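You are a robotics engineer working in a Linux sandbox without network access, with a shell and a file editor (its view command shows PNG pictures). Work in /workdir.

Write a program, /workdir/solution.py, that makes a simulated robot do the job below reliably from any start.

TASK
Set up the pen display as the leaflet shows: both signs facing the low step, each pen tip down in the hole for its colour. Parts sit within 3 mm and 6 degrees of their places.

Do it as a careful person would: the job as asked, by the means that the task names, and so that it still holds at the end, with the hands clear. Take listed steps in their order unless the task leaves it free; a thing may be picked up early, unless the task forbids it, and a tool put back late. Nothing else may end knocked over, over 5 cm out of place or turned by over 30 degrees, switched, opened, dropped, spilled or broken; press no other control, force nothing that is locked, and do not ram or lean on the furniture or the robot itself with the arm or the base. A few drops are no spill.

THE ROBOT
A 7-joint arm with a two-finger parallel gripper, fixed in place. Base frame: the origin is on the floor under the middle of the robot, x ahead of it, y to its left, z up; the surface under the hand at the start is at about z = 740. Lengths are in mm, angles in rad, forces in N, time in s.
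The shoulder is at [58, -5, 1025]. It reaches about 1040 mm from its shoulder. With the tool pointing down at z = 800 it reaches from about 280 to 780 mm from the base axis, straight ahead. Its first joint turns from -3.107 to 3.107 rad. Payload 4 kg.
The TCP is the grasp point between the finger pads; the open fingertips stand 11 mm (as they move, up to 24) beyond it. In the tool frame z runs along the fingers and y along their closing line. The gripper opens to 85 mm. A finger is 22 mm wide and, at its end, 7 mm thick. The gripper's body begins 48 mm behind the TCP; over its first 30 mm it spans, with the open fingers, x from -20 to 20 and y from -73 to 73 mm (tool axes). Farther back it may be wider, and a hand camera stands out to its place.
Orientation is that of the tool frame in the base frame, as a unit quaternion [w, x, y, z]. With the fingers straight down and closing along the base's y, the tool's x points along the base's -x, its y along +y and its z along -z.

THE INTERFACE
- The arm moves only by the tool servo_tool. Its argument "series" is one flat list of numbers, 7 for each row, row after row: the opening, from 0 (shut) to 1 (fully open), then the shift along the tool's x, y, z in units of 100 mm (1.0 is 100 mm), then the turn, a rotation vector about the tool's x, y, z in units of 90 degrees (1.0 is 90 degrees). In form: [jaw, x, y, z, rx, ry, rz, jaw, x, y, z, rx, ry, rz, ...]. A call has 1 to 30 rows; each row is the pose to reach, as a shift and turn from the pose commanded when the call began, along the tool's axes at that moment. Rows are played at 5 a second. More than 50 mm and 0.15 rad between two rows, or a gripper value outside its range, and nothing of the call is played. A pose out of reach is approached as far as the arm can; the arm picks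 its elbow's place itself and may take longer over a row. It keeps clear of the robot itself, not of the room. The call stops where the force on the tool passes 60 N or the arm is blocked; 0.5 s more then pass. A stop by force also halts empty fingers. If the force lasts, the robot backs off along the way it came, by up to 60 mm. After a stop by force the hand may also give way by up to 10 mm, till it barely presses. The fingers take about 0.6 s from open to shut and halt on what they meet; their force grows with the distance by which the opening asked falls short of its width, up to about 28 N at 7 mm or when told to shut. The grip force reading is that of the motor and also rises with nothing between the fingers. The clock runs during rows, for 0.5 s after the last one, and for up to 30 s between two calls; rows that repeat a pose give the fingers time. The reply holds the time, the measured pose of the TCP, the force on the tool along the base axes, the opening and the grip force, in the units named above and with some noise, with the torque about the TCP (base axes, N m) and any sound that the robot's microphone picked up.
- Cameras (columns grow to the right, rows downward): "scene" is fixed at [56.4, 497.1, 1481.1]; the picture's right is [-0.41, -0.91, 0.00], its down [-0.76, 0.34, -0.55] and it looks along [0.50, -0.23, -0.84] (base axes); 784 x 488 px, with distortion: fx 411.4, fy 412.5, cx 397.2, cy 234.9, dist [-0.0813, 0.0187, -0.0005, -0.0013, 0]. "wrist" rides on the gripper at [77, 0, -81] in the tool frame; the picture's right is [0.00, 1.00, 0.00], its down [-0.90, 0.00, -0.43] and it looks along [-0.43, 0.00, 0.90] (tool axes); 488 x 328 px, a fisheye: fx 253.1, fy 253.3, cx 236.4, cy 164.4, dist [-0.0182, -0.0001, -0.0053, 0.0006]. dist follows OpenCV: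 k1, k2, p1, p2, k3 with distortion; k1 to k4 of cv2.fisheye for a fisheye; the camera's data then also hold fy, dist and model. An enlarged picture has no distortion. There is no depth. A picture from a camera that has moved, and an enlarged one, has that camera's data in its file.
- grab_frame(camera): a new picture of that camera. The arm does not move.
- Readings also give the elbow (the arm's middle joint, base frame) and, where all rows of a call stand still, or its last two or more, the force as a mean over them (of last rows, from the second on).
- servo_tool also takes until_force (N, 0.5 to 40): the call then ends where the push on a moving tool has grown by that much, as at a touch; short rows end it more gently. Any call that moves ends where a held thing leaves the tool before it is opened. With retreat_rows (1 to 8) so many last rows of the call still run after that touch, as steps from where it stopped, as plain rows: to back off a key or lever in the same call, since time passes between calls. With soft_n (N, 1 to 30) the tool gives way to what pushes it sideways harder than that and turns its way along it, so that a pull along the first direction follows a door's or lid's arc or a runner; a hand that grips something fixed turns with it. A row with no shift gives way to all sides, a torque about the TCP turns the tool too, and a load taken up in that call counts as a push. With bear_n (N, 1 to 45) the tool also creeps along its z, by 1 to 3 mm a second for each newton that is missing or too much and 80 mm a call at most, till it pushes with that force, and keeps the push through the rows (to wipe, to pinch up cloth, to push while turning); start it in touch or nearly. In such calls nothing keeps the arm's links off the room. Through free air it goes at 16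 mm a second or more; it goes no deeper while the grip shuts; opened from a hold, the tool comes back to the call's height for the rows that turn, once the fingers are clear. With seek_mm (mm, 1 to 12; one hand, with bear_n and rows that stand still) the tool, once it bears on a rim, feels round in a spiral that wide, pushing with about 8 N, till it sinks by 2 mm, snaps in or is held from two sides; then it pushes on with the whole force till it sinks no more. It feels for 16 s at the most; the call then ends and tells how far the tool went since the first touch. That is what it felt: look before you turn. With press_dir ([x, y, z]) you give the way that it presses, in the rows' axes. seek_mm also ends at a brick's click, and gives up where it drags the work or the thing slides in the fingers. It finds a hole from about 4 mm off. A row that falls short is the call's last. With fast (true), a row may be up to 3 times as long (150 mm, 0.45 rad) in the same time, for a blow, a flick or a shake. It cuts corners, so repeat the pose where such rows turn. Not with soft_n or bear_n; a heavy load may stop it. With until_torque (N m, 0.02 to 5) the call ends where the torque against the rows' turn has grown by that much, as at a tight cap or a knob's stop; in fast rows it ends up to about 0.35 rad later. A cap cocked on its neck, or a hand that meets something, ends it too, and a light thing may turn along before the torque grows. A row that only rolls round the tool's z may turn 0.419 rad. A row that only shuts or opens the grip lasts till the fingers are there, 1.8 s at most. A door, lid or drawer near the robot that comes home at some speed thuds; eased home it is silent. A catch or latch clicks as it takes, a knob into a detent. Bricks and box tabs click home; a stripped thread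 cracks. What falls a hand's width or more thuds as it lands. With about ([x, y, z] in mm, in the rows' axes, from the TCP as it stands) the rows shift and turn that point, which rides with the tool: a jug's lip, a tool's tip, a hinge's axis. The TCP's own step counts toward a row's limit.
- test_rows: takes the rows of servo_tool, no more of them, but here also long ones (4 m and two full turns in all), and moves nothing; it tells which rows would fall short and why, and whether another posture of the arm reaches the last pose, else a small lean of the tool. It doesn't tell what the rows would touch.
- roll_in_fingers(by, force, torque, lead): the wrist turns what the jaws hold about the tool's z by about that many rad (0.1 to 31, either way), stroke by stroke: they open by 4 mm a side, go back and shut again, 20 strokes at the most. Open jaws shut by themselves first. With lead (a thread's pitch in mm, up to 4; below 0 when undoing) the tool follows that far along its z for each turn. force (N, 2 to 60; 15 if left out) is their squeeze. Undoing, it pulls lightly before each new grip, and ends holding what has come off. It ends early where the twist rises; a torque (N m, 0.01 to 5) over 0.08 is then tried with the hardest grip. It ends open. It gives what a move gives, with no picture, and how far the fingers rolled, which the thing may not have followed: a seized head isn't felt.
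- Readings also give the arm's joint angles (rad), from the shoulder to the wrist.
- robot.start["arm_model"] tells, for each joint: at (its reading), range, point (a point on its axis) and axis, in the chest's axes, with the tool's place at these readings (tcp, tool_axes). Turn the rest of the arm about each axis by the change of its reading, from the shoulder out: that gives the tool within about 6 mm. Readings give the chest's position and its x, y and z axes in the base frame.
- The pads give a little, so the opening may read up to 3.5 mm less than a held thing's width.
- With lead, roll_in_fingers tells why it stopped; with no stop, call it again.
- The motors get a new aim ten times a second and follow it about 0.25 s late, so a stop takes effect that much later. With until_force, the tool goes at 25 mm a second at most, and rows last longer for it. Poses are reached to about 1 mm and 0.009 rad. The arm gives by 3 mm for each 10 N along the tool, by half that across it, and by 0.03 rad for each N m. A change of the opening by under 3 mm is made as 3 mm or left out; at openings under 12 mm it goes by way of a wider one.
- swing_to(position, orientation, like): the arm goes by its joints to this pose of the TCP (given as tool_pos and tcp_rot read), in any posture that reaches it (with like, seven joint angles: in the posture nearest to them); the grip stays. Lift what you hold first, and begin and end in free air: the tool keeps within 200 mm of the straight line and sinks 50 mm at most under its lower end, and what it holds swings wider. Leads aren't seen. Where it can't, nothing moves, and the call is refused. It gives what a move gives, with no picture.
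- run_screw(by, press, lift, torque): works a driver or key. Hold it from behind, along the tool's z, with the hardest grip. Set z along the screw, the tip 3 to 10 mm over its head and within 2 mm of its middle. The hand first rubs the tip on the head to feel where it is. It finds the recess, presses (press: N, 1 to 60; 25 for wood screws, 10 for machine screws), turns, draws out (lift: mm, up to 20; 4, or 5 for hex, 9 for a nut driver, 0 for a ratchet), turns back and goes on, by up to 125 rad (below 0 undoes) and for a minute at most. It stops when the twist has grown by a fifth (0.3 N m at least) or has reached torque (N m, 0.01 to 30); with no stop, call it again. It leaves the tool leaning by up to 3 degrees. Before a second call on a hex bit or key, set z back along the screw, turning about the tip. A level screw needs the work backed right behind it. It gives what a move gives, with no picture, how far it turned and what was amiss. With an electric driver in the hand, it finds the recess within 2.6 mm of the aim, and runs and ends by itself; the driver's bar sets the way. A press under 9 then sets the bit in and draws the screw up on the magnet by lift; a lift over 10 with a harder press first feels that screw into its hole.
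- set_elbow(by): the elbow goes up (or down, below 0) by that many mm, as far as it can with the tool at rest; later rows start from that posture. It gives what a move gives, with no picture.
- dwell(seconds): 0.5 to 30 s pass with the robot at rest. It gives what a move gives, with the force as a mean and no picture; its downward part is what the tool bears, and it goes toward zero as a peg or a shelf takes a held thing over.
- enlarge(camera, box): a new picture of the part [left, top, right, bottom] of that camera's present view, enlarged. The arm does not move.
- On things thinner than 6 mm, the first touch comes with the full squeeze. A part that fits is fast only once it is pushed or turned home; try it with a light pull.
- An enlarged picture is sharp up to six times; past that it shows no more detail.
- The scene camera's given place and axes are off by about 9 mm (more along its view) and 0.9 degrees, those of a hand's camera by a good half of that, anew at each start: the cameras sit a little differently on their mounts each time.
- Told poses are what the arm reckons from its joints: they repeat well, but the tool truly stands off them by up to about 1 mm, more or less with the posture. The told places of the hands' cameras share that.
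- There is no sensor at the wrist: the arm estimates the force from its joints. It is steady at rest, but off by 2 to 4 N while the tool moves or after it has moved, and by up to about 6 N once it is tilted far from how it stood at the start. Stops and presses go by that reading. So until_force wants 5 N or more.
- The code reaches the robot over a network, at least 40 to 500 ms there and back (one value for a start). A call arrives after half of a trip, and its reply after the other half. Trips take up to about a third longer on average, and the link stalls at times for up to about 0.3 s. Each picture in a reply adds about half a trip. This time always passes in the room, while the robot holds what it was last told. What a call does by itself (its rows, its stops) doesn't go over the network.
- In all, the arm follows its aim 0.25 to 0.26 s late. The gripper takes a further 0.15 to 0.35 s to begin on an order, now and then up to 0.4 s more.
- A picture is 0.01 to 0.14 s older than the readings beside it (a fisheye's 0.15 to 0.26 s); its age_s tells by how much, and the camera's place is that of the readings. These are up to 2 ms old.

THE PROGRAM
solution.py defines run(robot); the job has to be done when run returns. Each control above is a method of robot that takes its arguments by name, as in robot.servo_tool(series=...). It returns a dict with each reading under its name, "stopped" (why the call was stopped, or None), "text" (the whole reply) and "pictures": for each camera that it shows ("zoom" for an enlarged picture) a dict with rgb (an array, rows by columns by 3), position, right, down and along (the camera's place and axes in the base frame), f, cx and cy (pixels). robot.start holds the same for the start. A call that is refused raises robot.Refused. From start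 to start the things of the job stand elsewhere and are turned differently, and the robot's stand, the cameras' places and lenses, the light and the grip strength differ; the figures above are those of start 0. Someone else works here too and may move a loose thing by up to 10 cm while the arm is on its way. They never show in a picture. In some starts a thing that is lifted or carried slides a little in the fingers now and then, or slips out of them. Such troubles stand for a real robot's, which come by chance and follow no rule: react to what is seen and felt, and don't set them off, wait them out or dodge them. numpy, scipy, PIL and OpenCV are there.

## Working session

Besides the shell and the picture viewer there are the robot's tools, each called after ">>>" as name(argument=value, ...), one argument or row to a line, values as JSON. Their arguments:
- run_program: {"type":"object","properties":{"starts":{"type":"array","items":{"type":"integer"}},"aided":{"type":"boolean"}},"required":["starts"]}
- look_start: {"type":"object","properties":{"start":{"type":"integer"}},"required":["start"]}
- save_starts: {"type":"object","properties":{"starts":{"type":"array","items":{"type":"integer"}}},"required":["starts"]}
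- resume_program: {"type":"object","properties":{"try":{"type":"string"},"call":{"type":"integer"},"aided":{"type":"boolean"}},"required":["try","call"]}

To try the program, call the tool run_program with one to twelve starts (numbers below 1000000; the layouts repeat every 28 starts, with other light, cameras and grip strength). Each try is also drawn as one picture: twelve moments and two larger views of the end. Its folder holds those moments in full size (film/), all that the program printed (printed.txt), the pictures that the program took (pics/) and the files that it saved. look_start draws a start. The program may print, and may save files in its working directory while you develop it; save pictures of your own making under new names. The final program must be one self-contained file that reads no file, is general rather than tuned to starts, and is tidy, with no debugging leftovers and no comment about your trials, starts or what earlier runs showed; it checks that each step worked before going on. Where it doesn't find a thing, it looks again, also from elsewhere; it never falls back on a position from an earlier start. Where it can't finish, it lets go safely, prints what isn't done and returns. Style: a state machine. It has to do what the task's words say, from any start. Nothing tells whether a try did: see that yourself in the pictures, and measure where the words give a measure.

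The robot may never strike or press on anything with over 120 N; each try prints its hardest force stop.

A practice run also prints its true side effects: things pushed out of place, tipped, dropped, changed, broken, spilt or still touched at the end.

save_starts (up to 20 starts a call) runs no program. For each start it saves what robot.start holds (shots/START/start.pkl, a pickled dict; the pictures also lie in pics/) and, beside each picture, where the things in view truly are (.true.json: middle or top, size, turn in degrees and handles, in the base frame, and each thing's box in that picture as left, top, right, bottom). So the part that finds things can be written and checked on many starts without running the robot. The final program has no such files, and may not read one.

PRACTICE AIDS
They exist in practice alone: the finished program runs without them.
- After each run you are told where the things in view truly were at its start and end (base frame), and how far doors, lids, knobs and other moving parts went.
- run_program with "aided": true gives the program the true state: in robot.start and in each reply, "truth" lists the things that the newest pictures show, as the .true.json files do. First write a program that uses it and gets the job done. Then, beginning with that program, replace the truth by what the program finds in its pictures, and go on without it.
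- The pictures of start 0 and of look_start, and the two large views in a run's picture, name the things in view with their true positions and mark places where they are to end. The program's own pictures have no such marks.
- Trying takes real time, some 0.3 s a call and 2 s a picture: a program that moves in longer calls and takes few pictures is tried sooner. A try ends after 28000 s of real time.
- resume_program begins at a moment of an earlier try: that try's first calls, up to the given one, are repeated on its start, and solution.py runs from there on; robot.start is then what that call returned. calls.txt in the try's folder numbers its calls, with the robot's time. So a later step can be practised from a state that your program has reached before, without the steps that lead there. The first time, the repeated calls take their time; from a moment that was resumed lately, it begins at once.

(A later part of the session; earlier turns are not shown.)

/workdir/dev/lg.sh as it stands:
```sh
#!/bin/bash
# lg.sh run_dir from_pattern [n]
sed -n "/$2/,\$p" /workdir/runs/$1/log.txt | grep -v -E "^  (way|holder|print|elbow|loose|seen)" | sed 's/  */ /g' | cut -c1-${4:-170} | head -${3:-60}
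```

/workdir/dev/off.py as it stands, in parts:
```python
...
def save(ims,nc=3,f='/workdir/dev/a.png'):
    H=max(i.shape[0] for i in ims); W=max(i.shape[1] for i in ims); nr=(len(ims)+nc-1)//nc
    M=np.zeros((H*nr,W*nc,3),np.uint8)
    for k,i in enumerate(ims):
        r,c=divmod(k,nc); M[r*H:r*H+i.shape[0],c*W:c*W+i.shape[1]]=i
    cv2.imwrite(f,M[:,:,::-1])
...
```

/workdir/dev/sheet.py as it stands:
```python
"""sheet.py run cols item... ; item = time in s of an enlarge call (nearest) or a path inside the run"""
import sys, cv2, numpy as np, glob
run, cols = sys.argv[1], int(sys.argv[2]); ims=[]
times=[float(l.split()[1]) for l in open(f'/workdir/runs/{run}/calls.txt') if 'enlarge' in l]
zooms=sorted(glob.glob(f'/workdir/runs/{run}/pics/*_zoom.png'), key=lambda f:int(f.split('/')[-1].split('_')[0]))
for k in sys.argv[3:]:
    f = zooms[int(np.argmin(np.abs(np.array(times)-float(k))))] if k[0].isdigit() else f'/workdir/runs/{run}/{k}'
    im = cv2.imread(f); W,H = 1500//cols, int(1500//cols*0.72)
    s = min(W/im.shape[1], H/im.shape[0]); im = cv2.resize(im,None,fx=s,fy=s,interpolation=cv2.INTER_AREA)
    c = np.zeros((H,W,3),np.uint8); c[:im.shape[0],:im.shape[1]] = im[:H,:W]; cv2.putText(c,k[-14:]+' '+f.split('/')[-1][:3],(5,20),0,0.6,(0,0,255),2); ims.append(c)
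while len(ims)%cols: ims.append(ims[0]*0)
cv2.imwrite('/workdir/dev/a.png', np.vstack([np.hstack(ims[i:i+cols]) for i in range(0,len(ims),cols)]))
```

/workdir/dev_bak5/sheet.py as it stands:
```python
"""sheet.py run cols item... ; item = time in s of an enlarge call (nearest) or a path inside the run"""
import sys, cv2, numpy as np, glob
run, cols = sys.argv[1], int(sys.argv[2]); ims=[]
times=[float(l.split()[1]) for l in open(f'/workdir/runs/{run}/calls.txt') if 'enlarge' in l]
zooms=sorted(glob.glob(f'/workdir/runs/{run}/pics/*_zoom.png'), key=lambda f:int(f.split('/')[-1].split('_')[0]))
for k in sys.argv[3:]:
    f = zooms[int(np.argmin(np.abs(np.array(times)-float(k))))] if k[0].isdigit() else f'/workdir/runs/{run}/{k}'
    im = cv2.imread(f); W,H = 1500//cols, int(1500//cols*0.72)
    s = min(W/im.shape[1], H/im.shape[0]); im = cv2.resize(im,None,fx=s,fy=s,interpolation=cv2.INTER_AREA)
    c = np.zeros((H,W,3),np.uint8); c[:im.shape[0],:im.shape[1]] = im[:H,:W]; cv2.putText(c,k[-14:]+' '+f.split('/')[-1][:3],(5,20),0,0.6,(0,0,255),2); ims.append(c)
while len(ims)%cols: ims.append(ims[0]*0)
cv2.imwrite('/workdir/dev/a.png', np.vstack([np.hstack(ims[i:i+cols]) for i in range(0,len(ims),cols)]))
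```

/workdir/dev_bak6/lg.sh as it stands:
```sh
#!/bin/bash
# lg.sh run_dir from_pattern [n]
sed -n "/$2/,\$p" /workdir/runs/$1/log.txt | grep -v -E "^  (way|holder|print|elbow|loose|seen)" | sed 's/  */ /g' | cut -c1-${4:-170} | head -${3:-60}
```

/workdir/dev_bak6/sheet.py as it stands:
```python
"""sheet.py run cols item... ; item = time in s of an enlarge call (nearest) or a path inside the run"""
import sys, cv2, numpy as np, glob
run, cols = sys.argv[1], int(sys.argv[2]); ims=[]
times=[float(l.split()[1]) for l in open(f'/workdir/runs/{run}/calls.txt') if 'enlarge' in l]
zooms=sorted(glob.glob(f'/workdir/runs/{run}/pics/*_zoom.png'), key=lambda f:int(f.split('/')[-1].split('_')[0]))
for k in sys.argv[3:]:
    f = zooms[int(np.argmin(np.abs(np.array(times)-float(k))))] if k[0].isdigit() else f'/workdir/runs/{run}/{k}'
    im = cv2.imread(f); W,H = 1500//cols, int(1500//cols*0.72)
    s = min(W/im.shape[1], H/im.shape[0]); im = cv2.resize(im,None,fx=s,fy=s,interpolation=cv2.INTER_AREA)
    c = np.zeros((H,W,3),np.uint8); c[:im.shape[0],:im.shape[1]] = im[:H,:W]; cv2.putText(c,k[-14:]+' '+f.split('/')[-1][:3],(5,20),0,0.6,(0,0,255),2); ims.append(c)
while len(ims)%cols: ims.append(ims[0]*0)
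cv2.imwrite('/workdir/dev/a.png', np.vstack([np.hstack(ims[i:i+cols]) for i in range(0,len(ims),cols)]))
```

>>> run_program(
  starts=[201,105,107,108,109,110],
  aided=true,
)

```text
start 201: the program ran to its end; ended at 1106 s after 490 calls; force stops 0; side effects: none; picture: runs/032_start201/film.png
truly, at the start (base frame, mm): resin base middle [359.0, 425.0, 752.0], turned 88.0 degrees; stepped side middle [85.0, 668.0, 846.0], turned -41.0 degrees; stepped side middle [141.0, 619.0, 846.0], turned -41.0 degrees; riser block middle [197.0, 576.0, 777.0], turned 49.0 degrees; pen rail middle [34.0, 494.0, 770.0], turned -41.0 degrees; pen rail middle [72.0, 538.0, 770.0], turned -41.0 degrees; header sign middle [601.0, 276.0, 775.0], turned -45.0 degrees; price sign middle [555.0, 230.0, 766.0], turned -45.0 degrees; green click pen middle [497.0, 89.0, 830.0], turned -45.0 degrees; blue click pen middle [497.0, 174.0, 830.0], turned -45.0 degrees; purple click pen middle [414.0, 172.0, 830.0], turned -45.0 degrees; red click pen middle [541.0, 129.0, 830.0], turned -45.0 degrees; gold click pen middle [455.0, 216.0, 830.0], turned -45.0 degrees; pink click pen middle [455.0, 131.0, 830.0], turned -45.0 degrees; pen and sign board middle [527.0, 202.0, 769.0], turned -45.0 degrees
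truly, at the end (base frame, mm): resin base middle [359.0, 425.0, 752.0], turned 88.0 degrees; stepped side middle [360.0, 500.0, 852.0], turned 88.0 degrees; stepped side middle [356.0, 350.0, 852.0], turned 88.0 degrees; riser block middle [335.0, 425.0, 777.0], turned 88.0 degrees; pen rail middle [381.0, 424.0, 816.0], turned -92.0 degrees; pen rail middle [334.0, 425.0, 848.0], turned -92.0 degrees; header sign middle [302.0, 426.0, 953.0], turned 88.0 degrees; price sign middle [413.0, 423.0, 784.0], turned 88.0 degrees; green click pen middle [332.0, 383.0, 862.0], turned -92.0 degrees; blue click pen middle [336.0, 426.0, 862.0], turned -92.0 degrees; purple click pen middle [334.0, 464.0, 862.0], turned -91.0 degrees; red click pen middle [378.0, 385.0, 830.0], turned -91.0 degrees; gold click pen middle [379.0, 423.0, 830.0], turned -92.0 degrees; pink click pen middle [383.0, 464.0, 830.0], turned -91.0 degrees; pen display leaflet middle [576.0, 591.0, 873.0], turned -42.0 degrees; pen and sign board middle [526.0, 201.0, 769.0], turned -45.0 degrees
carry riser: the fingers are empty
inspect green pen: it has left its place
inspect green pen: it has left its place
inspect green pen: it has left its place
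inspect green pen: it has left its place
inspect green pen: it has left its place
The pen display is set up.
VERDICT ok t 1105

start 105: the program ran to its end; ended at 1130 s after 557 calls; force stops 0; side effects: none; picture: runs/032_start105/film.png
truly, at the start (base frame, mm): resin base middle [483.0, 320.0, 752.0], turned 33.0 degrees; stepped side middle [218.0, 581.0, 846.0], turned -48.0 degrees; stepped side middle [269.0, 526.0, 846.0], turned -48.0 degrees; riser block middle [367.0, 466.0, 777.0], turned 171.0 degrees; pen rail middle [147.0, 415.0, 770.0], turned -48.0 degrees; pen rail middle [190.0, 454.0, 770.0], turned -48.0 degrees; header sign middle [708.0, 169.0, 775.0], turned -50.0 degrees; price sign middle [658.0, 127.0, 766.0], turned -50.0 degrees; green click pen middle [589.0, -8.0, 830.0], turned -50.0 degrees; blue click pen middle [596.0, 76.0, 830.0], turned -50.0 degrees; purple click pen middle [512.0, 81.0, 830.0], turned -50.0 degrees; red click pen middle [636.0, 28.0, 830.0], turned -50.0 degrees; gold click pen middle [557.0, 122.0, 830.0], turned -50.0 degrees; pink click pen middle [550.0, 38.0, 830.0], turned -50.0 degrees; stand parts board middle [227.0, 488.0, 753.0], turned -48.0 degrees
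truly, at the end (base frame, mm): resin base middle [483.0, 320.0, 752.0], turned 33.0 degrees; stepped side middle [546.0, 362.0, 852.0], turned 33.0 degrees; stepped side middle [419.0, 281.0, 852.0], turned 33.0 degrees; riser block middle [470.0, 341.0, 777.0], turned -148.0 degrees; pen rail middle [494.0, 302.0, 816.0], turned -147.0 degrees; pen rail middle [469.0, 341.0, 848.0], turned -147.0 degrees; header sign middle [453.0, 369.0, 953.0], turned 33.0 degrees; price sign middle [512.0, 275.0, 784.0], turned 33.0 degrees; green click pen middle [437.0, 319.0, 862.0], turned -148.0 degrees; blue click pen middle [469.0, 340.0, 862.0], turned -88.0 degrees; purple click pen middle [503.0, 364.0, 862.0], turned -148.0 degrees; red click pen middle [461.0, 280.0, 830.0], turned 33.0 degrees; gold click pen middle [496.0, 302.0, 830.0], turned -147.0 degrees; pink click pen middle [528.0, 322.0, 830.0], turned -147.0 degrees; pen display leaflet middle [719.0, 444.0, 873.0], turned -46.0 degrees; pen and sign board middle [628.0, 101.0, 769.0], turned -50.0 degrees
slip blue pen: injected slip
slip red pen: injected slip
slip pink pen: injected slip
The pen display is set up.
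VERDICT ok t 1130

start 107: the program ran to its end; ended at 737 s after 307 calls; force stops 0; side effects: none; picture: runs/032_start107/film.png
truly, at the start (base frame, mm): resin base middle [432.0, 329.0, 752.0], turned -132.0 degrees; stepped side middle [238.0, 635.0, 846.0], turned -47.0 degrees; stepped side middle [289.0, 580.0, 846.0], turned -47.0 degrees; riser block middle [382.0, 514.0, 777.0], turned 143.0 degrees; pen rail middle [168.0, 469.0, 770.0], turned -47.0 degrees; pen rail middle [210.0, 507.0, 770.0], turned -47.0 degrees; header sign middle [740.0, 261.0, 775.0], turned -49.0 degrees; price sign middle [691.0, 218.0, 766.0], turned -49.0 degrees; green click pen middle [624.0, 81.0, 830.0], turned -49.0 degrees; blue click pen middle [630.0, 166.0, 830.0], turned -49.0 degrees; purple click pen middle [546.0, 169.0, 830.0], turned -49.0 degrees; red click pen middle [671.0, 118.0, 830.0], turned -49.0 degrees; gold click pen middle [590.0, 211.0, 830.0], turned -49.0 degrees; pink click pen middle [585.0, 126.0, 830.0], turned -49.0 degrees; pen and sign board middle [661.0, 192.0, 769.0], turned -49.0 degrees
truly, at the end (base frame, mm): resin base middle [432.0, 329.0, 752.0], turned -132.0 degrees; stepped side middle [382.0, 274.0, 852.0], turned -132.0 degrees; stepped side middle [483.0, 384.0, 852.0], turned -132.0 degrees; riser block middle [449.0, 313.0, 777.0], turned 48.0 degrees; pen rail middle [416.0, 344.0, 816.0], turned -132.0 degrees; pen rail middle [450.0, 314.0, 848.0], turned -133.0 degrees; header sign middle [474.0, 291.0, 953.0], turned -133.0 degrees; price sign middle [392.0, 366.0, 784.0], turned -132.0 degrees; green click pen middle [624.0, 81.0, 830.0], turned -49.0 degrees; blue click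 pen middle [630.0, 165.0, 830.0], turned -49.0 degrees; purple click pen middle [547.0, 169.0, 830.0], turned -49.0 degrees; red click pen middle [671.0, 118.0, 830.0], turned -49.0 degrees; gold click pen middle [590.0, 210.0, 830.0], turned -49.0 degrees; pink click pen middle [584.0, 126.0, 830.0], turned -49.0 degrees; pen and sign board middle [661.0, 192.0, 769.0], turned -49.0 degrees
slip price sign: injected slip
slip header sign: injected slip
Not done: green pen, blue pen, purple pen, red pen, gold pen, pink pen
VERDICT ok t 737

start 108: the program ran to its end; ended at 497 s after 187 calls; force stops 0; side effects: none; picture: runs/032_start108/film.png
truly, at the start (base frame, mm): resin base middle [432.0, 359.0, 752.0], turned -120.0 degrees; stepped side middle [183.0, 623.0, 846.0], turned -44.0 degrees; stepped side middle [237.0, 571.0, 846.0], turned -44.0 degrees; riser block middle [290.0, 525.0, 777.0], turned 46.0 degrees; pen rail middle [123.0, 453.0, 770.0], turned -44.0 degrees; pen rail middle [163.0, 494.0, 770.0], turned -44.0 degrees; header sign middle [697.0, 224.0, 775.0], turned -50.0 degrees; price sign middle [647.0, 182.0, 766.0], turned -50.0 degrees; green click pen middle [578.0, 46.0, 830.0], turned -50.0 degrees; blue click pen middle [585.0, 131.0, 830.0], turned -50.0 degrees; purple click pen middle [501.0, 136.0, 830.0], turned -50.0 degrees; red click pen middle [625.0, 83.0, 830.0], turned -50.0 degrees; gold click pen middle [546.0, 177.0, 830.0], turned -50.0 degrees; pink click pen middle [539.0, 92.0, 830.0], turned -50.0 degrees; pen and sign board middle [617.0, 156.0, 769.0], turned -50.0 degrees
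truly, at the end (base frame, mm): resin base middle [432.0, 359.0, 752.0], turned -120.0 degrees; stepped side middle [395.0, 294.0, 852.0], turned -120.0 degrees; stepped side middle [364.0, 449.0, 785.0], turned 136.0 degrees; riser block middle [292.0, 524.0, 777.0], turned 46.0 degrees; pen rail middle [124.0, 452.0, 770.0], turned -44.0 degrees; pen rail middle [164.0, 493.0, 770.0], turned -44.0 degrees; header sign middle [697.0, 224.0, 775.0], turned -50.0 degrees; price sign middle [647.0, 182.0, 766.0], turned -50.0 degrees; green click pen middle [578.0, 46.0, 830.0], turned -50.0 degrees; blue click pen middle [585.0, 131.0, 830.0], turned -50.0 degrees; purple click pen middle [501.0, 136.0, 830.0], turned -50.0 degrees; red click pen middle [625.0, 83.0, 830.0], turned -50.0 degrees; gold click pen middle [546.0, 177.0, 830.0], turned -50.0 degrees; pink click pen middle [539.0, 92.0, 830.0], turned -50.0 degrees; stand parts board middle [200.0, 529.0, 753.0], turned -44.0 degrees
slip left side: injected slip
slip right side: injected slip
drag left side: the fingers cannot get at it
drag left side: the fingers cannot get at it
drag left side: the fingers cannot get at it
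Not done: left side, riser, low rail, high rail, price sign, header sign, green pen, blue pen, purple pen, red pen, gold pen, pink pen
VERDICT ['left side 127.2mm 99deg'] t 497

start 109: the program ran to its end; ended at 3474 s after 1013 calls; force stops 0; side effects: none; picture: runs/032_start109/film.png
truly, at the start (base frame, mm): resin base middle [358.0, 274.0, 752.0], turned 48.0 degrees; stepped side middle [203.0, 629.0, 846.0], turned -57.0 degrees; stepped side middle [244.0, 566.0, 846.0], turned -57.0 degrees; riser block middle [286.0, 510.0, 777.0], turned 33.0 degrees; pen rail middle [107.0, 476.0, 770.0], turned -57.0 degrees; pen rail middle [155.0, 508.0, 770.0], turned -57.0 degrees; header sign middle [700.0, 231.0, 775.0], turned -48.0 degrees; price sign middle [652.0, 188.0, 766.0], turned -48.0 degrees; green click pen middle [586.0, 50.0, 830.0], turned -48.0 degrees; blue click pen middle [591.0, 135.0, 830.0], turned -48.0 degrees; purple click pen middle [507.0, 137.0, 830.0], turned -48.0 degrees; red click pen middle [632.0, 88.0, 830.0], turned -48.0 degrees; gold click pen middle [551.0, 180.0, 830.0], turned -48.0 degrees; pink click pen middle [546.0, 95.0, 830.0], turned -48.0 degrees; stand parts board middle [197.0, 536.0, 753.0], turned -57.0 degrees
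truly, at the end (base frame, mm): resin base middle [358.0, 274.0, 752.0], turned 48.0 degrees; stepped side middle [406.0, 71.0, 837.0], turned -70.0 degrees; stepped side middle [356.0, 210.0, 862.0], turned -70.0 degrees; riser block middle [340.0, 291.0, 777.0], turned 48.0 degrees; pen rail middle [356.0, 143.0, 816.0], turned 110.0 degrees; pen rail middle [403.0, 149.0, 846.0], turned 110.0 degrees; header sign middle [243.0, 565.0, 838.0], turned 170.0 degrees; price sign middle [306.0, 322.0, 766.0], turned 47.0 degrees; green click pen middle [585.0, 49.0, 830.0], turned -48.0 degrees; blue click pen middle [590.0, 134.0, 830.0], turned -48.0 degrees; purple click pen middle [508.0, 135.0, 830.0], turned -48.0 degrees; red click pen middle [631.0, 87.0, 830.0], turned -48.0 degrees; gold click pen middle [550.0, 178.0, 830.0], turned -48.0 degrees; pink click pen middle [545.0, 94.0, 830.0], turned -48.0 degrees; pen display leaflet middle [670.0, 538.0, 873.0], turned -45.0 degrees
carry high rail: the fingers are empty
slip price sign: injected slip
slip header sign: injected slip
drag header sign: the fingers cannot get at it
carry header sign: the fingers are empty
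follow_holder header sign: the base is nowhere to be seen
follow_holder header sign: the base is nowhere to be seen
follow_holder header sign: the base is nowhere to be seen
survey header sign: the base is nowhere to be seen
survey header sign: the base is nowhere to be seen
survey header sign: the base is nowhere to be seen
survey header sign: the base is nowhere to be seen
survey header sign: the base is nowhere to be seen
survey header sign: the base is nowhere to be seen
survey header sign: the base is nowhere to be seen
survey header sign: the base is nowhere to be seen
survey header sign: the base is nowhere to be seen
survey header sign: the base is nowhere to be seen
survey header sign: the base is nowhere to be seen
survey header sign: the base is nowhere to be seen
survey header sign: the base is nowhere to be seen
survey header sign: the base is nowhere to be seen
survey header sign: the base is nowhere to be seen
survey header sign: the base is nowhere to be seen
Not done: price sign, header sign, green pen, blue pen, purple pen, red pen, gold pen, pink pen
VERDICT ['left side 51.1mm 18deg', 'right side 131.3mm 18deg', 'low rail 117.6mm 9deg', 'high rail 151.4mm 9deg', 'price sign 126.1mm 90deg', 'header sign BACKWARDS', 'header sign 287.0mm 90deg'] t 3474

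start 110: the program ran to its end; ended at 562 s after 219 calls; force stops 0; side effects: none; picture: runs/032_start110/film.png
truly, at the start (base frame, mm): resin base middle [413.0, 279.0, 752.0], turned 45.0 degrees; stepped side middle [251.0, 660.0, 846.0], turned -65.0 degrees; stepped side middle [283.0, 592.0, 846.0], turned -65.0 degrees; riser block middle [305.0, 476.0, 777.0], turned 85.0 degrees; pen rail middle [135.0, 522.0, 770.0], turned -65.0 degrees; pen rail middle [186.0, 546.0, 770.0], turned -65.0 degrees; header sign middle [699.0, 234.0, 775.0], turned -50.0 degrees; price sign middle [650.0, 192.0, 766.0], turned -50.0 degrees; green click pen middle [580.0, 56.0, 830.0], turned -50.0 degrees; blue click pen middle [587.0, 141.0, 830.0], turned -50.0 degrees; purple click pen middle [504.0, 146.0, 830.0], turned -50.0 degrees; red click pen middle [627.0, 93.0, 830.0], turned -50.0 degrees; gold click pen middle [549.0, 187.0, 830.0], turned -50.0 degrees; pink click pen middle [541.0, 102.0, 830.0], turned -50.0 degrees; pen and sign board middle [619.0, 166.0, 769.0], turned -50.0 degrees; pen display leaflet middle [712.0, 570.0, 873.0], turned -43.0 degrees
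truly, at the end (base frame, mm): resin base middle [413.0, 279.0, 752.0], turned 45.0 degrees; stepped side middle [465.0, 333.0, 852.0], turned 45.0 degrees; stepped side middle [319.0, 274.0, 772.0], turned -45.0 degrees; riser block middle [310.0, 466.0, 775.0], turned 80.0 degrees; pen rail middle [135.0, 522.0, 770.0], turned -65.0 degrees; pen rail middle [186.0, 546.0, 770.0], turned -65.0 degrees; header sign middle [699.0, 234.0, 775.0], turned -50.0 degrees; price sign middle [650.0, 192.0, 766.0], turned -50.0 degrees; green click pen middle [580.0, 56.0, 830.0], turned -50.0 degrees; blue click pen middle [587.0, 141.0, 830.0], turned -50.0 degrees; purple click pen middle [504.0, 146.0, 830.0], turned -50.0 degrees; red click pen middle [627.0, 93.0, 830.0], turned -50.0 degrees; gold click pen middle [549.0, 187.0, 830.0], turned -50.0 degrees; pink click pen middle [541.0, 102.0, 830.0], turned -50.0 degrees; stand parts board middle [233.0, 568.0, 753.0], turned -65.0 degrees
slip left side: injected slip
slip right side: injected slip
drag left side: the fingers cannot get at it
drag left side: the fingers cannot get at it
drag left side: the fingers cannot get at it
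Not done: left side, riser, low rail, high rail, price sign, header sign, green pen, blue pen, purple pen, red pen, gold pen, pink pen
VERDICT ['left side 101.3mm 77deg'] t 561
```

```bash
cd /workdir/dev && ./lg.sh 032_start201 "] inspect" 45 150; grep -h -E "unw|travel" ../runs/032_*/log.txt | cut -c1-200
```

```text
[836] inspect J [ 0.7 0.7 -0.5 1.1 0.3 1.4 0.4]
 inspect price sign [-0.548 0.339 0.086 0.005 0.001 0.001] 0.95 601
 inspect header sign [-0.285 -0.506 0.471 0.006 -0. 0.001] 0.93 654
 stands [(0.51, 41, np.False_), (0.89, 72, np.False_), (0.87, 73, np.False_)]
TROUBLE it has left its place 850.0 19.7 None
[850] recover green pen J [ 0.9 0.5 -0.2 1. 0.1 1.6 -1. ]
[856] survey green pen J [ 0.9 0.5 -0.1 0.8 0.1 1.8 -1. ]
[870] locate green pen J [ 1.4 0.8 -0.3 0.7 0.2 1.7 -1. ]
 stands [(0.91, 76, np.False_), (0.91, 76, np.False_), (0.76, 52, np.False_)]
 settle [0. 0. 0. 0. 0. 0.] 0.0
[888] choose green pen J [ 0.4 0.6 -0.9 1.4 0.5 1.4 1.8]
[888] inspect J [ 0.4 0.6 -0.9 1.4 0.5 1.4 1.8]
 inspect price sign [-0.563 0.388 0.112 0.007 0. 0.002] 0.95 602
 inspect header sign [-0.12 -0.606 0.501 0.003 0.002 0.002] 0.93 643
 stands [(0.5, 41, np.False_), (0.9, 72, np.False_), (0.87, 72, np.False_)]
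TROUBLE it has left its place 901.0 25.2 None
[901] recover green pen J [ 0.8 0.5 -0.2 1. 0.1 1.6 -1. ]
[908] survey green pen J [ 0.9 0.6 -0.2 0.8 0.1 1.8 -1. ]
[921] locate green pen J [ 1.3 0.8 -0.4 0.7 0.3 1.7 -1. ]
 stands [(0.87, 69, np.False_), (0.91, 76, np.False_), (0.91, 75, np.False_)]
 settle [0. 0. 0. 0. 0. 0.] 0.0
[943] choose green pen J [ 0.6 0.4 -0.6 1.4 0.2 1.4 0.4]
[943] inspect J [ 0.6 0.4 -0.6 1.4 0.2 1.4 0.4]
 inspect price sign [-0.39 0.381 -0.126 0.007 0.001 0.001] 0.94 595
 inspect header sign [ 0.189 -0.593 0.454 0.005 0.001 0.001] 0.89 615
 stands [(0.52, 43, np.False_), (0.9, 74, np.False_), (0.87, 72, np.False_)]
TROUBLE it has left its place 956.8 31.2 None
[957] recover green pen J [ 0.8 0.5 -0.2 1. 0.1 1.6 -1. ]
[964] survey green pen J [ 0.9 0.6 -0.2 0.8 0.1 1.8 -1. ]
[977] locate green pen J [ 1.3 0.8 -0.4 0.7 0.3 1.7 -1. ]
 stands [(0.87, 70, np.False_), (0.92, 77, np.False_), (0.91, 75, np.False_)]
 settle [0. 0. 0. 0. 0. 0.] 0.0
[990] choose green pen J [ 0.6 0.4 -0.6 1.4 0.2 1.4 0.4]
[990] inspect J [ 0.6 0.4 -0.6 1.4 0.2 1.4 0.4]
 inspect price sign [-0.556 0.168 0.523 0.004 0.001 0.001] 0.94 596
 inspect header sign [-0.117 -0.796 0.728 0.004 0.001 0.002] 0.93 636
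 stands [(0.52, 42, np.False_), (0.9, 71, np.False_), (0.86, 72, np.False_)]
TROUBLE it has left its place 1004.4 37.2 None
[1004] recover green pen J [ 0.8 0.5 -0.2 1. 0.1 1.6 -1. ]
[1010] survey green pen J [ 0.8 0.6 -0.2 0.8 0.1 1.8 -1. ]
[1023] locate green pen J [ 1.3 0.8 -0.4 0.7 0.3 1.7 -1. ]
 stands [(0.87, 70, np.False_), (0.91, 77, np.False_), (0.91, 76, np.False_)]
 settle [0. 0. 0. 0. 0. 0.] 0.0
[1037] choose green pen J [ 0.6 0.5 -0.6 1.4 0.3 1.4 0.4]
[1037] inspect J [ 0.6 0.5 -0.6 1.4 0.3 1.4 0.4]
  unwind [-1.976 -0.538 -2.634  0.73  -0.269  1.916  2.15 ]
  unwound [ 0.902  0.342  0.175  1.012 -0.061  1.789  0.045]
```

```bash
cd /workdir/dev && grep -E "^\[|TROUBLE" ../runs/032_start109/log.txt | sed 's/ J .*//' | sed -n '/carry price/,/follow_holder/p' | tr '\n' ';' | cut -c1-3500; ls ../runs/032_start109/film
```

```text
[536] carry price sign;TROUBLE injected slip 542.3 8.1 None;[542] recover price sign;[546] survey price sign;[559] choose price sign;[559] search price sign;[776] choose price sign;[776] approach price sign;[808] take price sign;[820] carry price sign;[836] insert price sign;[839] release price sign;[844] locate price sign;[854] search price sign;[1016] choose price sign;[1016] approach price sign;[1055] take price sign;[1066] carry price sign;[1090] insert price sign;[1094] release price sign;[1099] locate price sign;[1112] search price sign;[1339] choose price sign;[1339] approach price sign;[1352] take price sign;[1362] carry price sign;[1381] insert price sign;[1384] insert price sign;[1390] release price sign;[1395] locate price sign;[1410] choose price sign;[1410] approach header sign;[1422] take header sign;[1429] carry header sign;TROUBLE injected slip 1435.3 8.1 None;[1435] recover header sign;[1439] survey header sign;[1453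] choose header sign;[1453] search header sign;[1501] choose header sign;[1501] approach header sign;[1510] take header sign;[1522] carry header sign;[1536] insert header sign;[1539] release header sign;[1544] locate header sign;[1560] choose header sign;[1560] approach header sign;[1574] take header sign;[1586] carry header sign;[1605] insert header sign;[1610] release header sign;[1615] locate header sign;[1626] search header sign;[1881] choose header sign;[1881] drag header sign;TROUBLE the fingers cannot get at it 1880.6 58.0 None;[1881] recover header sign;[1896] survey header sign;[1909] locate header sign;[1921] search header sign;[2148] choose header sign;[2148] approach header sign;[2161] take header sign;[2171] carry header sign;TROUBLE the fingers are empty 2173.2 0.0 stopped in row 6: the held thing left the tool; the commanded pose is now the measured one;[2173] recover header sign;[2177] survey header sign;[2191] choose header sign;[2191] search header sign;[2248] choose header sign;[2248] approach header sign;[2260] take header sign;[2270] carry header sign;[2283] insert header sign;[2289] release header sign;[2294] check header sign;[2306] locate header sign;[2316] choose header sign;[2316] approach header sign;[2327] take header sign;[2337] carry header sign;[2341] follow_holder header sign;
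00_0s.png
01_82s.png
02_154s.png
03_246s.png
04_414s.png
05_711s.png
06_1261s.png
07_1572s.png
08_1977s.png
09_2443s.png
10_3019s.png
11_3474s.png
```

```bash
cd /workdir/dev && ./lg.sh 032_start109 "542. recover" 150 190 | sed 's/ J .*//' | grep -v -E "^ (steps|grip|lifted|rock|down|felt)"; python3 sheet.py 032_start109 3 film/05_711s.png film/06_1261s.png film/07_1572s.png film/08_1977s.png film/09_2443s.png
```

```text
[542] recover price sign
[546] survey price sign
[559] choose price sign
[559] search price sign
 guesses [([648.8, 187.6, 764.7, 0.8, 1.8, 1.7], 0.99, 286), ([648.8, 187.6, 764.7, -1.5, 0.7, -0.6], 0.99, 286), ([649.0, 187.4, 764.5, 0.8, 1.8, 1.7], 0.98, 283), ([648.9, 187.4, 764.6, -1
 examine [648.525 187.361 759.484 -1.469 0.657 -0.657] 0.7 410 True 0.0
 guesses [([648.4, 187.4, 764.9, 0.8, 1.8, 1.7], 1.0, 152), ([416.0, 56.8, 761.6, -0.7, -1.7, 1.8], 0.6, 174), ([651.3, 185.6, 949.5, -0.2, 0.2, -0.9], 0.77, 61), ([416.8, 56.6, 762.0, 1.4, 
 examine [419.445 65.337 759.843 1.664 -0.713 -0.546] 0.35 201 True 9.1
 examine [648.198 172.376 952.229 -0.225 0.198 -0.786] 0.19 104 True 30.0
 guesses [([647.5, 187.0, 762.1, 0.8, 1.7, 1.7], 0.96, 300), ([647.8, 187.0, 761.4, -1.4, 0.6, -0.7], 0.96, 300), ([647.7, 187.1, 761.5, -1.4, 0.6, -0.7], 0.96, 300), ([647.7, 187.0, 761.6, 
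 guesses [([557.6, -140.4, 797.3, 0.8, 1.9, 1.7], 0.69, 192), ([512.1, -220.0, 798.6, 0.8, 1.8, 1.7], 0.71, 166), ([557.7, -140.3, 797.6, -1.6, 0.7, -0.6], 0.68, 190)]
 examine [ 558.599 -143.082 807.37 0.798 1.903 1.657] 0.47 276 True 30.0
 examine [ 505.004 -236.529 801.011 0.594 2.004 1.461] 0.42 241 True 30.0
 guesses [([648.6, 187.6, 765.1, 0.8, 1.8, 1.7], 0.98, 285), ([648.6, 187.6, 765.1, -1.5, 0.7, -0.6], 0.98, 284), ([648.8, 187.4, 765.1, -1.5, 0.7, -0.6], 0.98, 284), ([648.8, 187.4, 765.0, 
[776] choose price sign
[776] approach price sign
 plan parts board [-12.23 49.77 2. -1.482 0.614 -0.614] grasp [ -0. -21.158 16. 0. 2.221 2.221] 38.1
 part [ 0.441 -0.419 -0.045 0.002 0.001 -0.001] 0.97 196
[808] take price sign
 touch [ 0.715 0.07 -0.895] [1. 0.3 1.3]
[820] carry price sign
 part [ 0.206 -0.031 0.182 0.001 0. -0.003] 0.89 84
[836] insert price sign
 part [ 0.16 0.246 -0.075 -0. -0. 0.001] 0.96 90
[839] release price sign
[844] locate price sign
 examine [231.082 573.246 760.193 -1.104 1.361 -1.361] 0.75 399 True 0.0
[854] search price sign
 guesses [([231.3, 573.2, 760.1, 1.3, 1.0, 1.1], 0.96, 288), ([231.4, 573.2, 760.1, -1.1, 1.3, -1.4], 0.96, 288), ([231.4, 573.2, 760.1, -1.1, 1.3, -1.4], 0.96, 288), ([231.4, 573.2, 760.1, 
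 examine [231.347 573.076 760.193 -1.104 1.361 -1.361] 0.69 404 True 0.0
 guesses [([230.4, 573.6, 763.0, 1.3, 1.0, 1.1], 0.97, 168), ([230.5, 573.6, 762.6, -1.1, 1.3, -1.4], 0.97, 168), ([230.4, 573.5, 762.7, -1.1, 1.3, -1.4], 0.96, 167), ([230.4, 573.8, 763.3, 
 guesses [([230.2, 572.4, 762.5, -1.1, 1.3, -1.4], 0.95, 297), ([230.4, 572.5, 762.0, 1.3, 1.0, 1.1], 0.95, 296), ([230.3, 572.5, 762.4, -1.1, 1.3, -1.4], 0.95, 296), ([230.6, 572.6, 761.7, 
 guesses [([231.5, 572.7, 761.5, -1.1, 1.4, -1.3], 0.69, 120), ([231.5, 572.7, 761.5, -1.1, 1.4, -1.3], 0.69, 120)]
 guesses [([230.9, 573.2, 760.6, 1.3, 1.0, 1.1], 0.98, 279), ([230.9, 573.2, 760.5, -1.1, 1.3, -1.4], 0.98, 279), ([231.0, 573.2, 760.5, -1.1, 1.3, -1.4], 0.98, 277), ([231.0, 573.2, 760.4, 
[1016] choose price sign
[1016] approach price sign
 plan parts board [ 0. 72.297 81. 1.209 -1.209 1.209] grasp [ 13.261 -20.969 16. 0.828 -1.67 -1.67 ] 24.1
 part [-0.291 0.436 0.11 -0.004 -0. 0.001] 1.0 116
[1055] take price sign
 touch [-0.709 0.569 -0.157] [ 2. -0.3 2.6]
[1066] carry price sign
 part [ 0.519 0.808 0.028 -0. 0. -0.014] 0.59 54
 part [-1.647 4.076 0.438 0.003 -0. -0.005] 0.95 89
[1090] insert price sign
 part [ 0.152 -0.212 -0.021 0. -0. -0. ] 0.85 60
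[1094] release price sign
[1099] locate price sign
 examine [256.028 575.775 835.928 0.425 -1.549 0.399] 0.23 84 True -7.8
[1112] search price sign
 guesses [([256.5, 577.6, 838.1, 0.2, -1.6, 0.7], 0.91, 51), ([256.5, 577.6, 838.1, 0.2, -1.6, 0.7], 0.91, 51)]
 examine [254.218 574.289 838.044 0.424 -1.612 0.39 ] 0.18 64 True -8.9
 guesses [([300.8, 322.4, 797.3, -1.6, -0.7, 0.6], 0.75, 197), ([266.4, 333.3, 795.6, -0.7, 1.7, -1.9], 0.72, 223), ([289.1, 310.7, 798.2, -1.6, -0.6, 0.6], 0.72, 217), ([257.8, 579.1, 836.5
 examine [300.455 322.107 793.598 0.691 -1.555 -1.854] 0.37 202 True 5.6
 examine [275.396 334.945 798.305 1.337 0.496 0.798] 0.37 197 True -0.2
 guesses [([115.2, 461.7, 765.2, 1.4, -0.8, -0.8], 0.74, 200), ([282.6, 620.9, 741.2, 0.9, 1.6, 1.6], 0.93, 67), ([246.3, 584.3, 840.1, 0.4, -1.6, 0.6], 0.61, 157), ([246.3, 584.3, 840.1, 0.
 examine [116.319 456.477 753.131 1.606 -0.852 -0.744] 0.76 193 False -9.0
 examine [274.615 619.581 748.719 0.88 1.67 1.557] 0.64 170 False -9.0
 examine [249.817 588.288 832.815 0.337 -1.567 0.595] 0.71 239 True -8.3
 guesses [([260.1, 582.8, 837.7, 0.4, -1.4, 0.5], 0.97, 140), ([260.1, 582.8, 837.7, 0.4, -1.4, 0.5], 0.97, 140), ([535.8, 195.7, 764.7, -1.6, -0.6, 0.5], 0.86, 183)]
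 examine [249.72 588.885 837.697 0.324 -1.567 0.587] 0.83 201 True -8.7
[1339] choose price sign
[1339] approach price sign
 plan pen board [ 0. 40. -8. 0. 0. 0.] grasp [ 4. 0. 40.8 3.001 0. -0.928] 9.7
 part [0. 0. 0. 0. 0. 0.] 0.0 0
 part [0. 0. 0. 0. 0. 0.] 0.0 0
[1352] take price sign
[1362] carry price sign
 part [-1.374 -0.467 0. 0.001 -0. -0.002] 0.91 121
[1381] insert price sign
 part [-0.022 0.265 -0. 0.001 -0. 0.001] 0.74 69
[1384] insert price sign
 part [-2.895 -0.254 0. -0.001 -0. -0.005] 0.55 52
[1390] release price sign
[1395] locate price sign
 examine [657.417 189.049 737.488 0.009 -0.028 -0.834] 0.78 272 True -9.0
[1410] choose price sign
[1410] approach header sign
 plan base [ 0. 57. 164. 0. 0. 0.] grasp [ 4. 0. 41. 3.142 0. 0. ] 3.2
 part [-1.343 0.288 0.055 -0.001 -0. 0.003] 1.0 115
[1422] take header sign
[1429] carry header sign
TROUBLE injected slip 1435.3 8.1 None
[1435] recover header sign
[1439] survey header sign
[1453] choose header sign
[1453] search header sign
 guesses [([685.3, 224.6, 765.1, -1.5, 0.5, -0.4], 0.98, 311), ([685.3, 224.6, 765.2, 0.6, 1.9, 1.9], 0.98, 310), ([646.9, 184.7, 750.2, -0.2, 0.1, -0.9], 0.98, 168), ([713.7, 265.8, 764.1, 
 examine [685.908 223.829 759.891 -1.519 0.47 -0.47 ] 0.85 529 True 0.0
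[1501] choose header sign
[1501] approach header sign
 plan parts board [17.324 44.676 2. -1.482 -0.614 0.614] grasp [ 0. -18.502 25. -1.571 -0. -0. ] 34.9
 part [-0.314 -0.159 -0.098 0.001 0.001 0. ] 0.99 220
[1510] take header sign
[1522] carry header sign
 part [ 0.261 0.481 -0.239 -0.001 0.002 0.002] 0.97 117
[1536] insert header sign
 part [ 0.124 0.197 0.014 0. -0.001 -0.002] 0.97 109
[1539] release header sign
[1544] locate header sign
 examine [244.405 545.369 760.06 -1.565 0.162 -0.162] 0.89 447 True 0.0
[1560] choose header sign
[1560] approach header sign
 plan parts board [ 0. 79.5 81. 1.209 -1.209 1.209] grasp [ 11.147 -19.362 25. -1.449 -0.718 0.718] 20.5
 part [-0.443 -0.2 0.094 0. 0.001 0. ] 0.99 156
[1574] take header sign
[1586] carry header sign
 part [-0.401 0.656 0.053 0. -0. -0.001] 0.91 141
[1605] insert header sign
 part [-0.166 0.059 0.054 -0. 0. -0. ] 0.83 111
[1610] release header sign
[1615] locate header sign
```

View /workdir/dev/a.png

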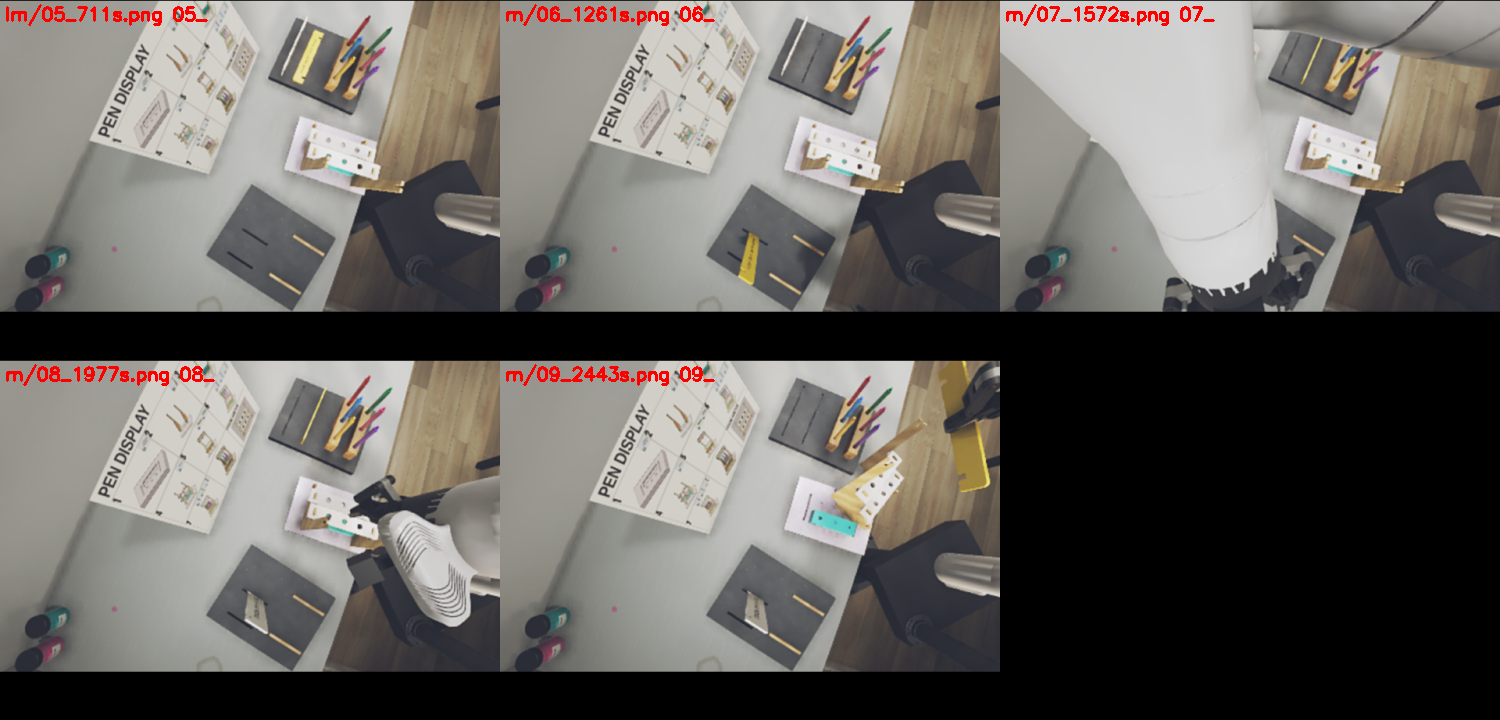

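```bash
cd /workdir/runs && for d in 02[2-9]* 03*; do [ -f $d/log.txt ] || continue; awk -v d=$d '/^\[/{last=$0; if($2=="take")tk=$1} /TROUBLE the fingers are empty/{s=$0; sub(/: the held.*/,"",s); sub(/TROUBLE the fingers are empty/,"",s); sub(/ J .*/,"",last); print d, tk, last, s}' $d/log.txt; done | cut -c1-140
```

```text
022_start17 [283] [290] carry high rail  292.7 0.0 stopped in row 9
022_start22 [335] [343] carry price sign  345.4 0.0 stopped in row 6
022_start23 [288] [295] carry price sign  298.4 0.0 stopped in row 12
025_start17 [280] [288] carry high rail  289.7 0.0 stopped in row 7
025_start22 [509] [518] carry purple pen  521.7 0.0 stopped in row 13
025_start23 [337] [345] carry right side  347.9 0.0 stopped in row 11
025_start25 [368] [376] carry header sign  377.7 0.0 stopped in row 7
026_start101 [366] [374] carry header sign  375.9 0.0 stopped in row 6
026_start101 [776] [776] take green pen  781.7 0.0 None
026_start101 [826] [826] take green pen  832.5 0.0 None
026_start101 [1149] [1149] take purple pen  1155.1 0.0 None
026_start101 [1231] [1231] take gold pen  1237.7 0.0 None
026_start105 [700] [707] carry blue pen  712.3 0.0 stopped in row 20
026_start105 [1094] [1094] take pink pen  1100.2 0.0 None
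026_start22 [657] [657] take pink pen  666.1 0.0 stopped in row 7
026_start23 [280] [288] carry price sign  291.5 0.0 stopped in row 13
026_start23 [335] [335] take price sign  346.1 0.0 None
029_start101 [1703] [1780] put_back pink pen  1795.5 0.0 stopped in row 19
029_start101 [1703] [1796] park pink pen  1798.0 0.0 None
029_start105 [640] [648] carry purple pen  651.1 0.0 stopped in row 14
029_start105 [688] [688] take purple pen  693.6 0.0 None
029_start105 [1052] [1085] carry pink pen  1090.2 0.0 stopped in row 4
029_start23 [255] [262] carry high rail  263.4 0.0 stopped in row 6
030_start106 [204] [214] carry riser  215.3 0.0 stopped in row 5
030_start106 [1128] [1142] carry gold pen  1144.5 0.0 stopped in row 6
030_start107 [557] [557] take header sign  562.8 0.0 None
031_start201 [709] [718] carry gold pen  721.6 0.0 stopped in row 12
031_start208 [449] [449] take green pen  457.2 0.0 stopped in row 7
032_start109 [307] [314] carry high rail  316.4 0.0 stopped in row 7
032_start109 [2161] [2171] carry header sign  2173.2 0.0 stopped in row 6
032_start201 [246] [257] carry riser  259.4 0.0 stopped in row 7
```

```bash
cd /workdir/dev && python3 - <<'E'
from PIL import Image
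import glob
ims=[Image.open(sorted(glob.glob(f'/workdir/runs/032_start{s}/film/*.png'))[-1]).convert('RGB') for s in (108,110)]
print(ims[0].size)
W=Image.new('RGB',(1400,600))
for k,im in enumerate(ims):
    w,h=im.size
    W.paste(im.crop((int(w*.35),int(h*.2),int(w*.85),int(h*.89))).resize((700,600),Image.LANCZOS),(700*k,0))
W.save('a.png')
E
./lg.sh 032_start108 "recover left" 40 200 | sed 's/ J .*//'; ./lg.sh 032_start110 "recover left" 22 200 | sed 's/ J .*//'
```

```text
(640, 400)
[145] recover left side
[149] survey left side
 part [ 0.304 -0.416 -0.018 0. -0.006 -0.002] 0.86 391
 part [-0.232 0.375 0.38 -0. -0.001 -0.003] 1.0 256
 part [-0.016 0.287 0.225 0.001 -0.001 -0.002] 0.95 316
[162] choose left side
[162] search left side
 guesses [([307.6, 517.4, 800.7, 0.7, 1.6, -0.7], 0.87, 299), ([316.6, 507.7, 765.6, 0.7, 1.5, -0.7], 0.61, 129), ([277.5, 449.2, 765.7, -1.8, 0.7, 1.8], 0.58, 121), ([266.8, 456.0, 762.2, -1.8, 0.7, 
 examine [306.757 516.453 799.654 0.732 1.609 -0.671] 0.81 664 True 1.1
[207] choose left side
[207] approach right side
 plan base [75. 0. 0. 0. 0. 0.] grasp [ 0. 16. 72. -2.002 2.002 0.406] 0.5
 part [ 1.5 1.202 0.282 -0.001 -0.003 0.004] 0.84 301
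[218] take right side
 grip 6.0 [-2.3 2.4 -0.8] [ 0.369 0.323 -0.362 -0.005 -0.001 0.007]
 lifted [0.2 0.6 0.2]
[226] carry right side
TROUBLE injected slip 233.0 10.0 None
[233] recover right side
[237] survey right side
 part [ 0.161 -0.259 -0.195 -0. -0. 0.003] 1.0 331
 part [-0.055 -0.224 -0.173 0.001 0. 0.003] 1.0 331
[249] choose right side
[249] search right side
 guesses [([343.0, 396.2, 797.0, 0.2, 1.6, -0.1], 0.7, 166), ([321.8, 398.8, 798.2, 0.1, 1.6, -0.2], 0.6, 171), ([198.1, 632.0, 757.5, 0.3, 0.0, -0.8], 0.53, 101), ([469.4, 423.3, 764.0, 0.0, -0.0, -2
 examine [346.561 392.236 779.905 0.304 1.641 -0.071] 0.82 682 True -1.8
[294] choose right side
[294] approach right side
 plan base [ 8.321 53.472 3. 1.209 1.209 -1.209] grasp [-21.129 57. 160. 2.221 -0. 2.221] 31.5
 part [ 0.175 -0.825 -0.343 -0. 0.002 -0. ] 0.8 144
[301] take right side
 grip 22.0 [-0.2 -3.2 6.4] [ 1.401 0.014 1.428 0.001 0.011 -0.006]
 rock? [ 1. -0.4 -1.5]
 rock? [ 1. -0.4 -1.5]
 rock? [ 1. -0.4 -1.5]
 rock? [ 1. -0.4 -1.5]
 lifted [ 0.7 0.1 -1. ]
[311] carry right side
 part [ 0.201 -0.101 -0.042 0.001 0. -0.001] 0.41 26
 part [ 3.113 0.019 0.335 0.002 -0.017 -0.002] 0.47 30
[139] recover left side
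[143] survey left side
 part [ 0.31 -0.433 -0.185 0. -0.003 -0.001] 0.89 332
 part [ 0.383 0.414 0.088 -0.001 -0.001 0. ] 0.99 346
 part [ 0.343 0.541 0.137 -0. -0.001 0.001] 0.79 274
[155] choose left side
[155] search left side
 guesses [([295.6, 357.2, 758.5, 0.9, 1.1, -1.0], 0.86, 217), ([536.5, 682.7, 765.2, 1.7, -0.8, 1.9], 0.59, 282), ([628.1, 497.2, 799.4, -0.3, 1.5, 0.1], 0.59, 237), ([546.7, 673.8, 760.9, 1.6, -0.8, 
 examine [294.727 353.79 750.977 0.911 1.056 -0.977] 0.78 765 True -0.4
[201] choose left side
[201] approach right side
 plan base [75. 0. 0. 0. 0. 0.] grasp [ 0. 16. 72. -2.002 2.002 0.406] 0.5
 part [-0.027 -0.205 0.013 -0. 0.001 0.002] 0.98 265
[212] take right side
 grip 6.0 [-3.4 -0.8 -1.6] [-0.444 -0.125 -0.163 -0.004 -0.001 0.003]
 lifted [-2.4 -2.5 -2.7]
[220] carry right side
TROUBLE injected slip 231.8 10.0 None
[232] recover right side
[236] survey right side
 part [-0.199 -0.614 0.162 -0.001 0. 0.001] 0.99 299
 part [-0.14 -0.634 0.077 -0.001 0. 0.001] 0.99 330
```

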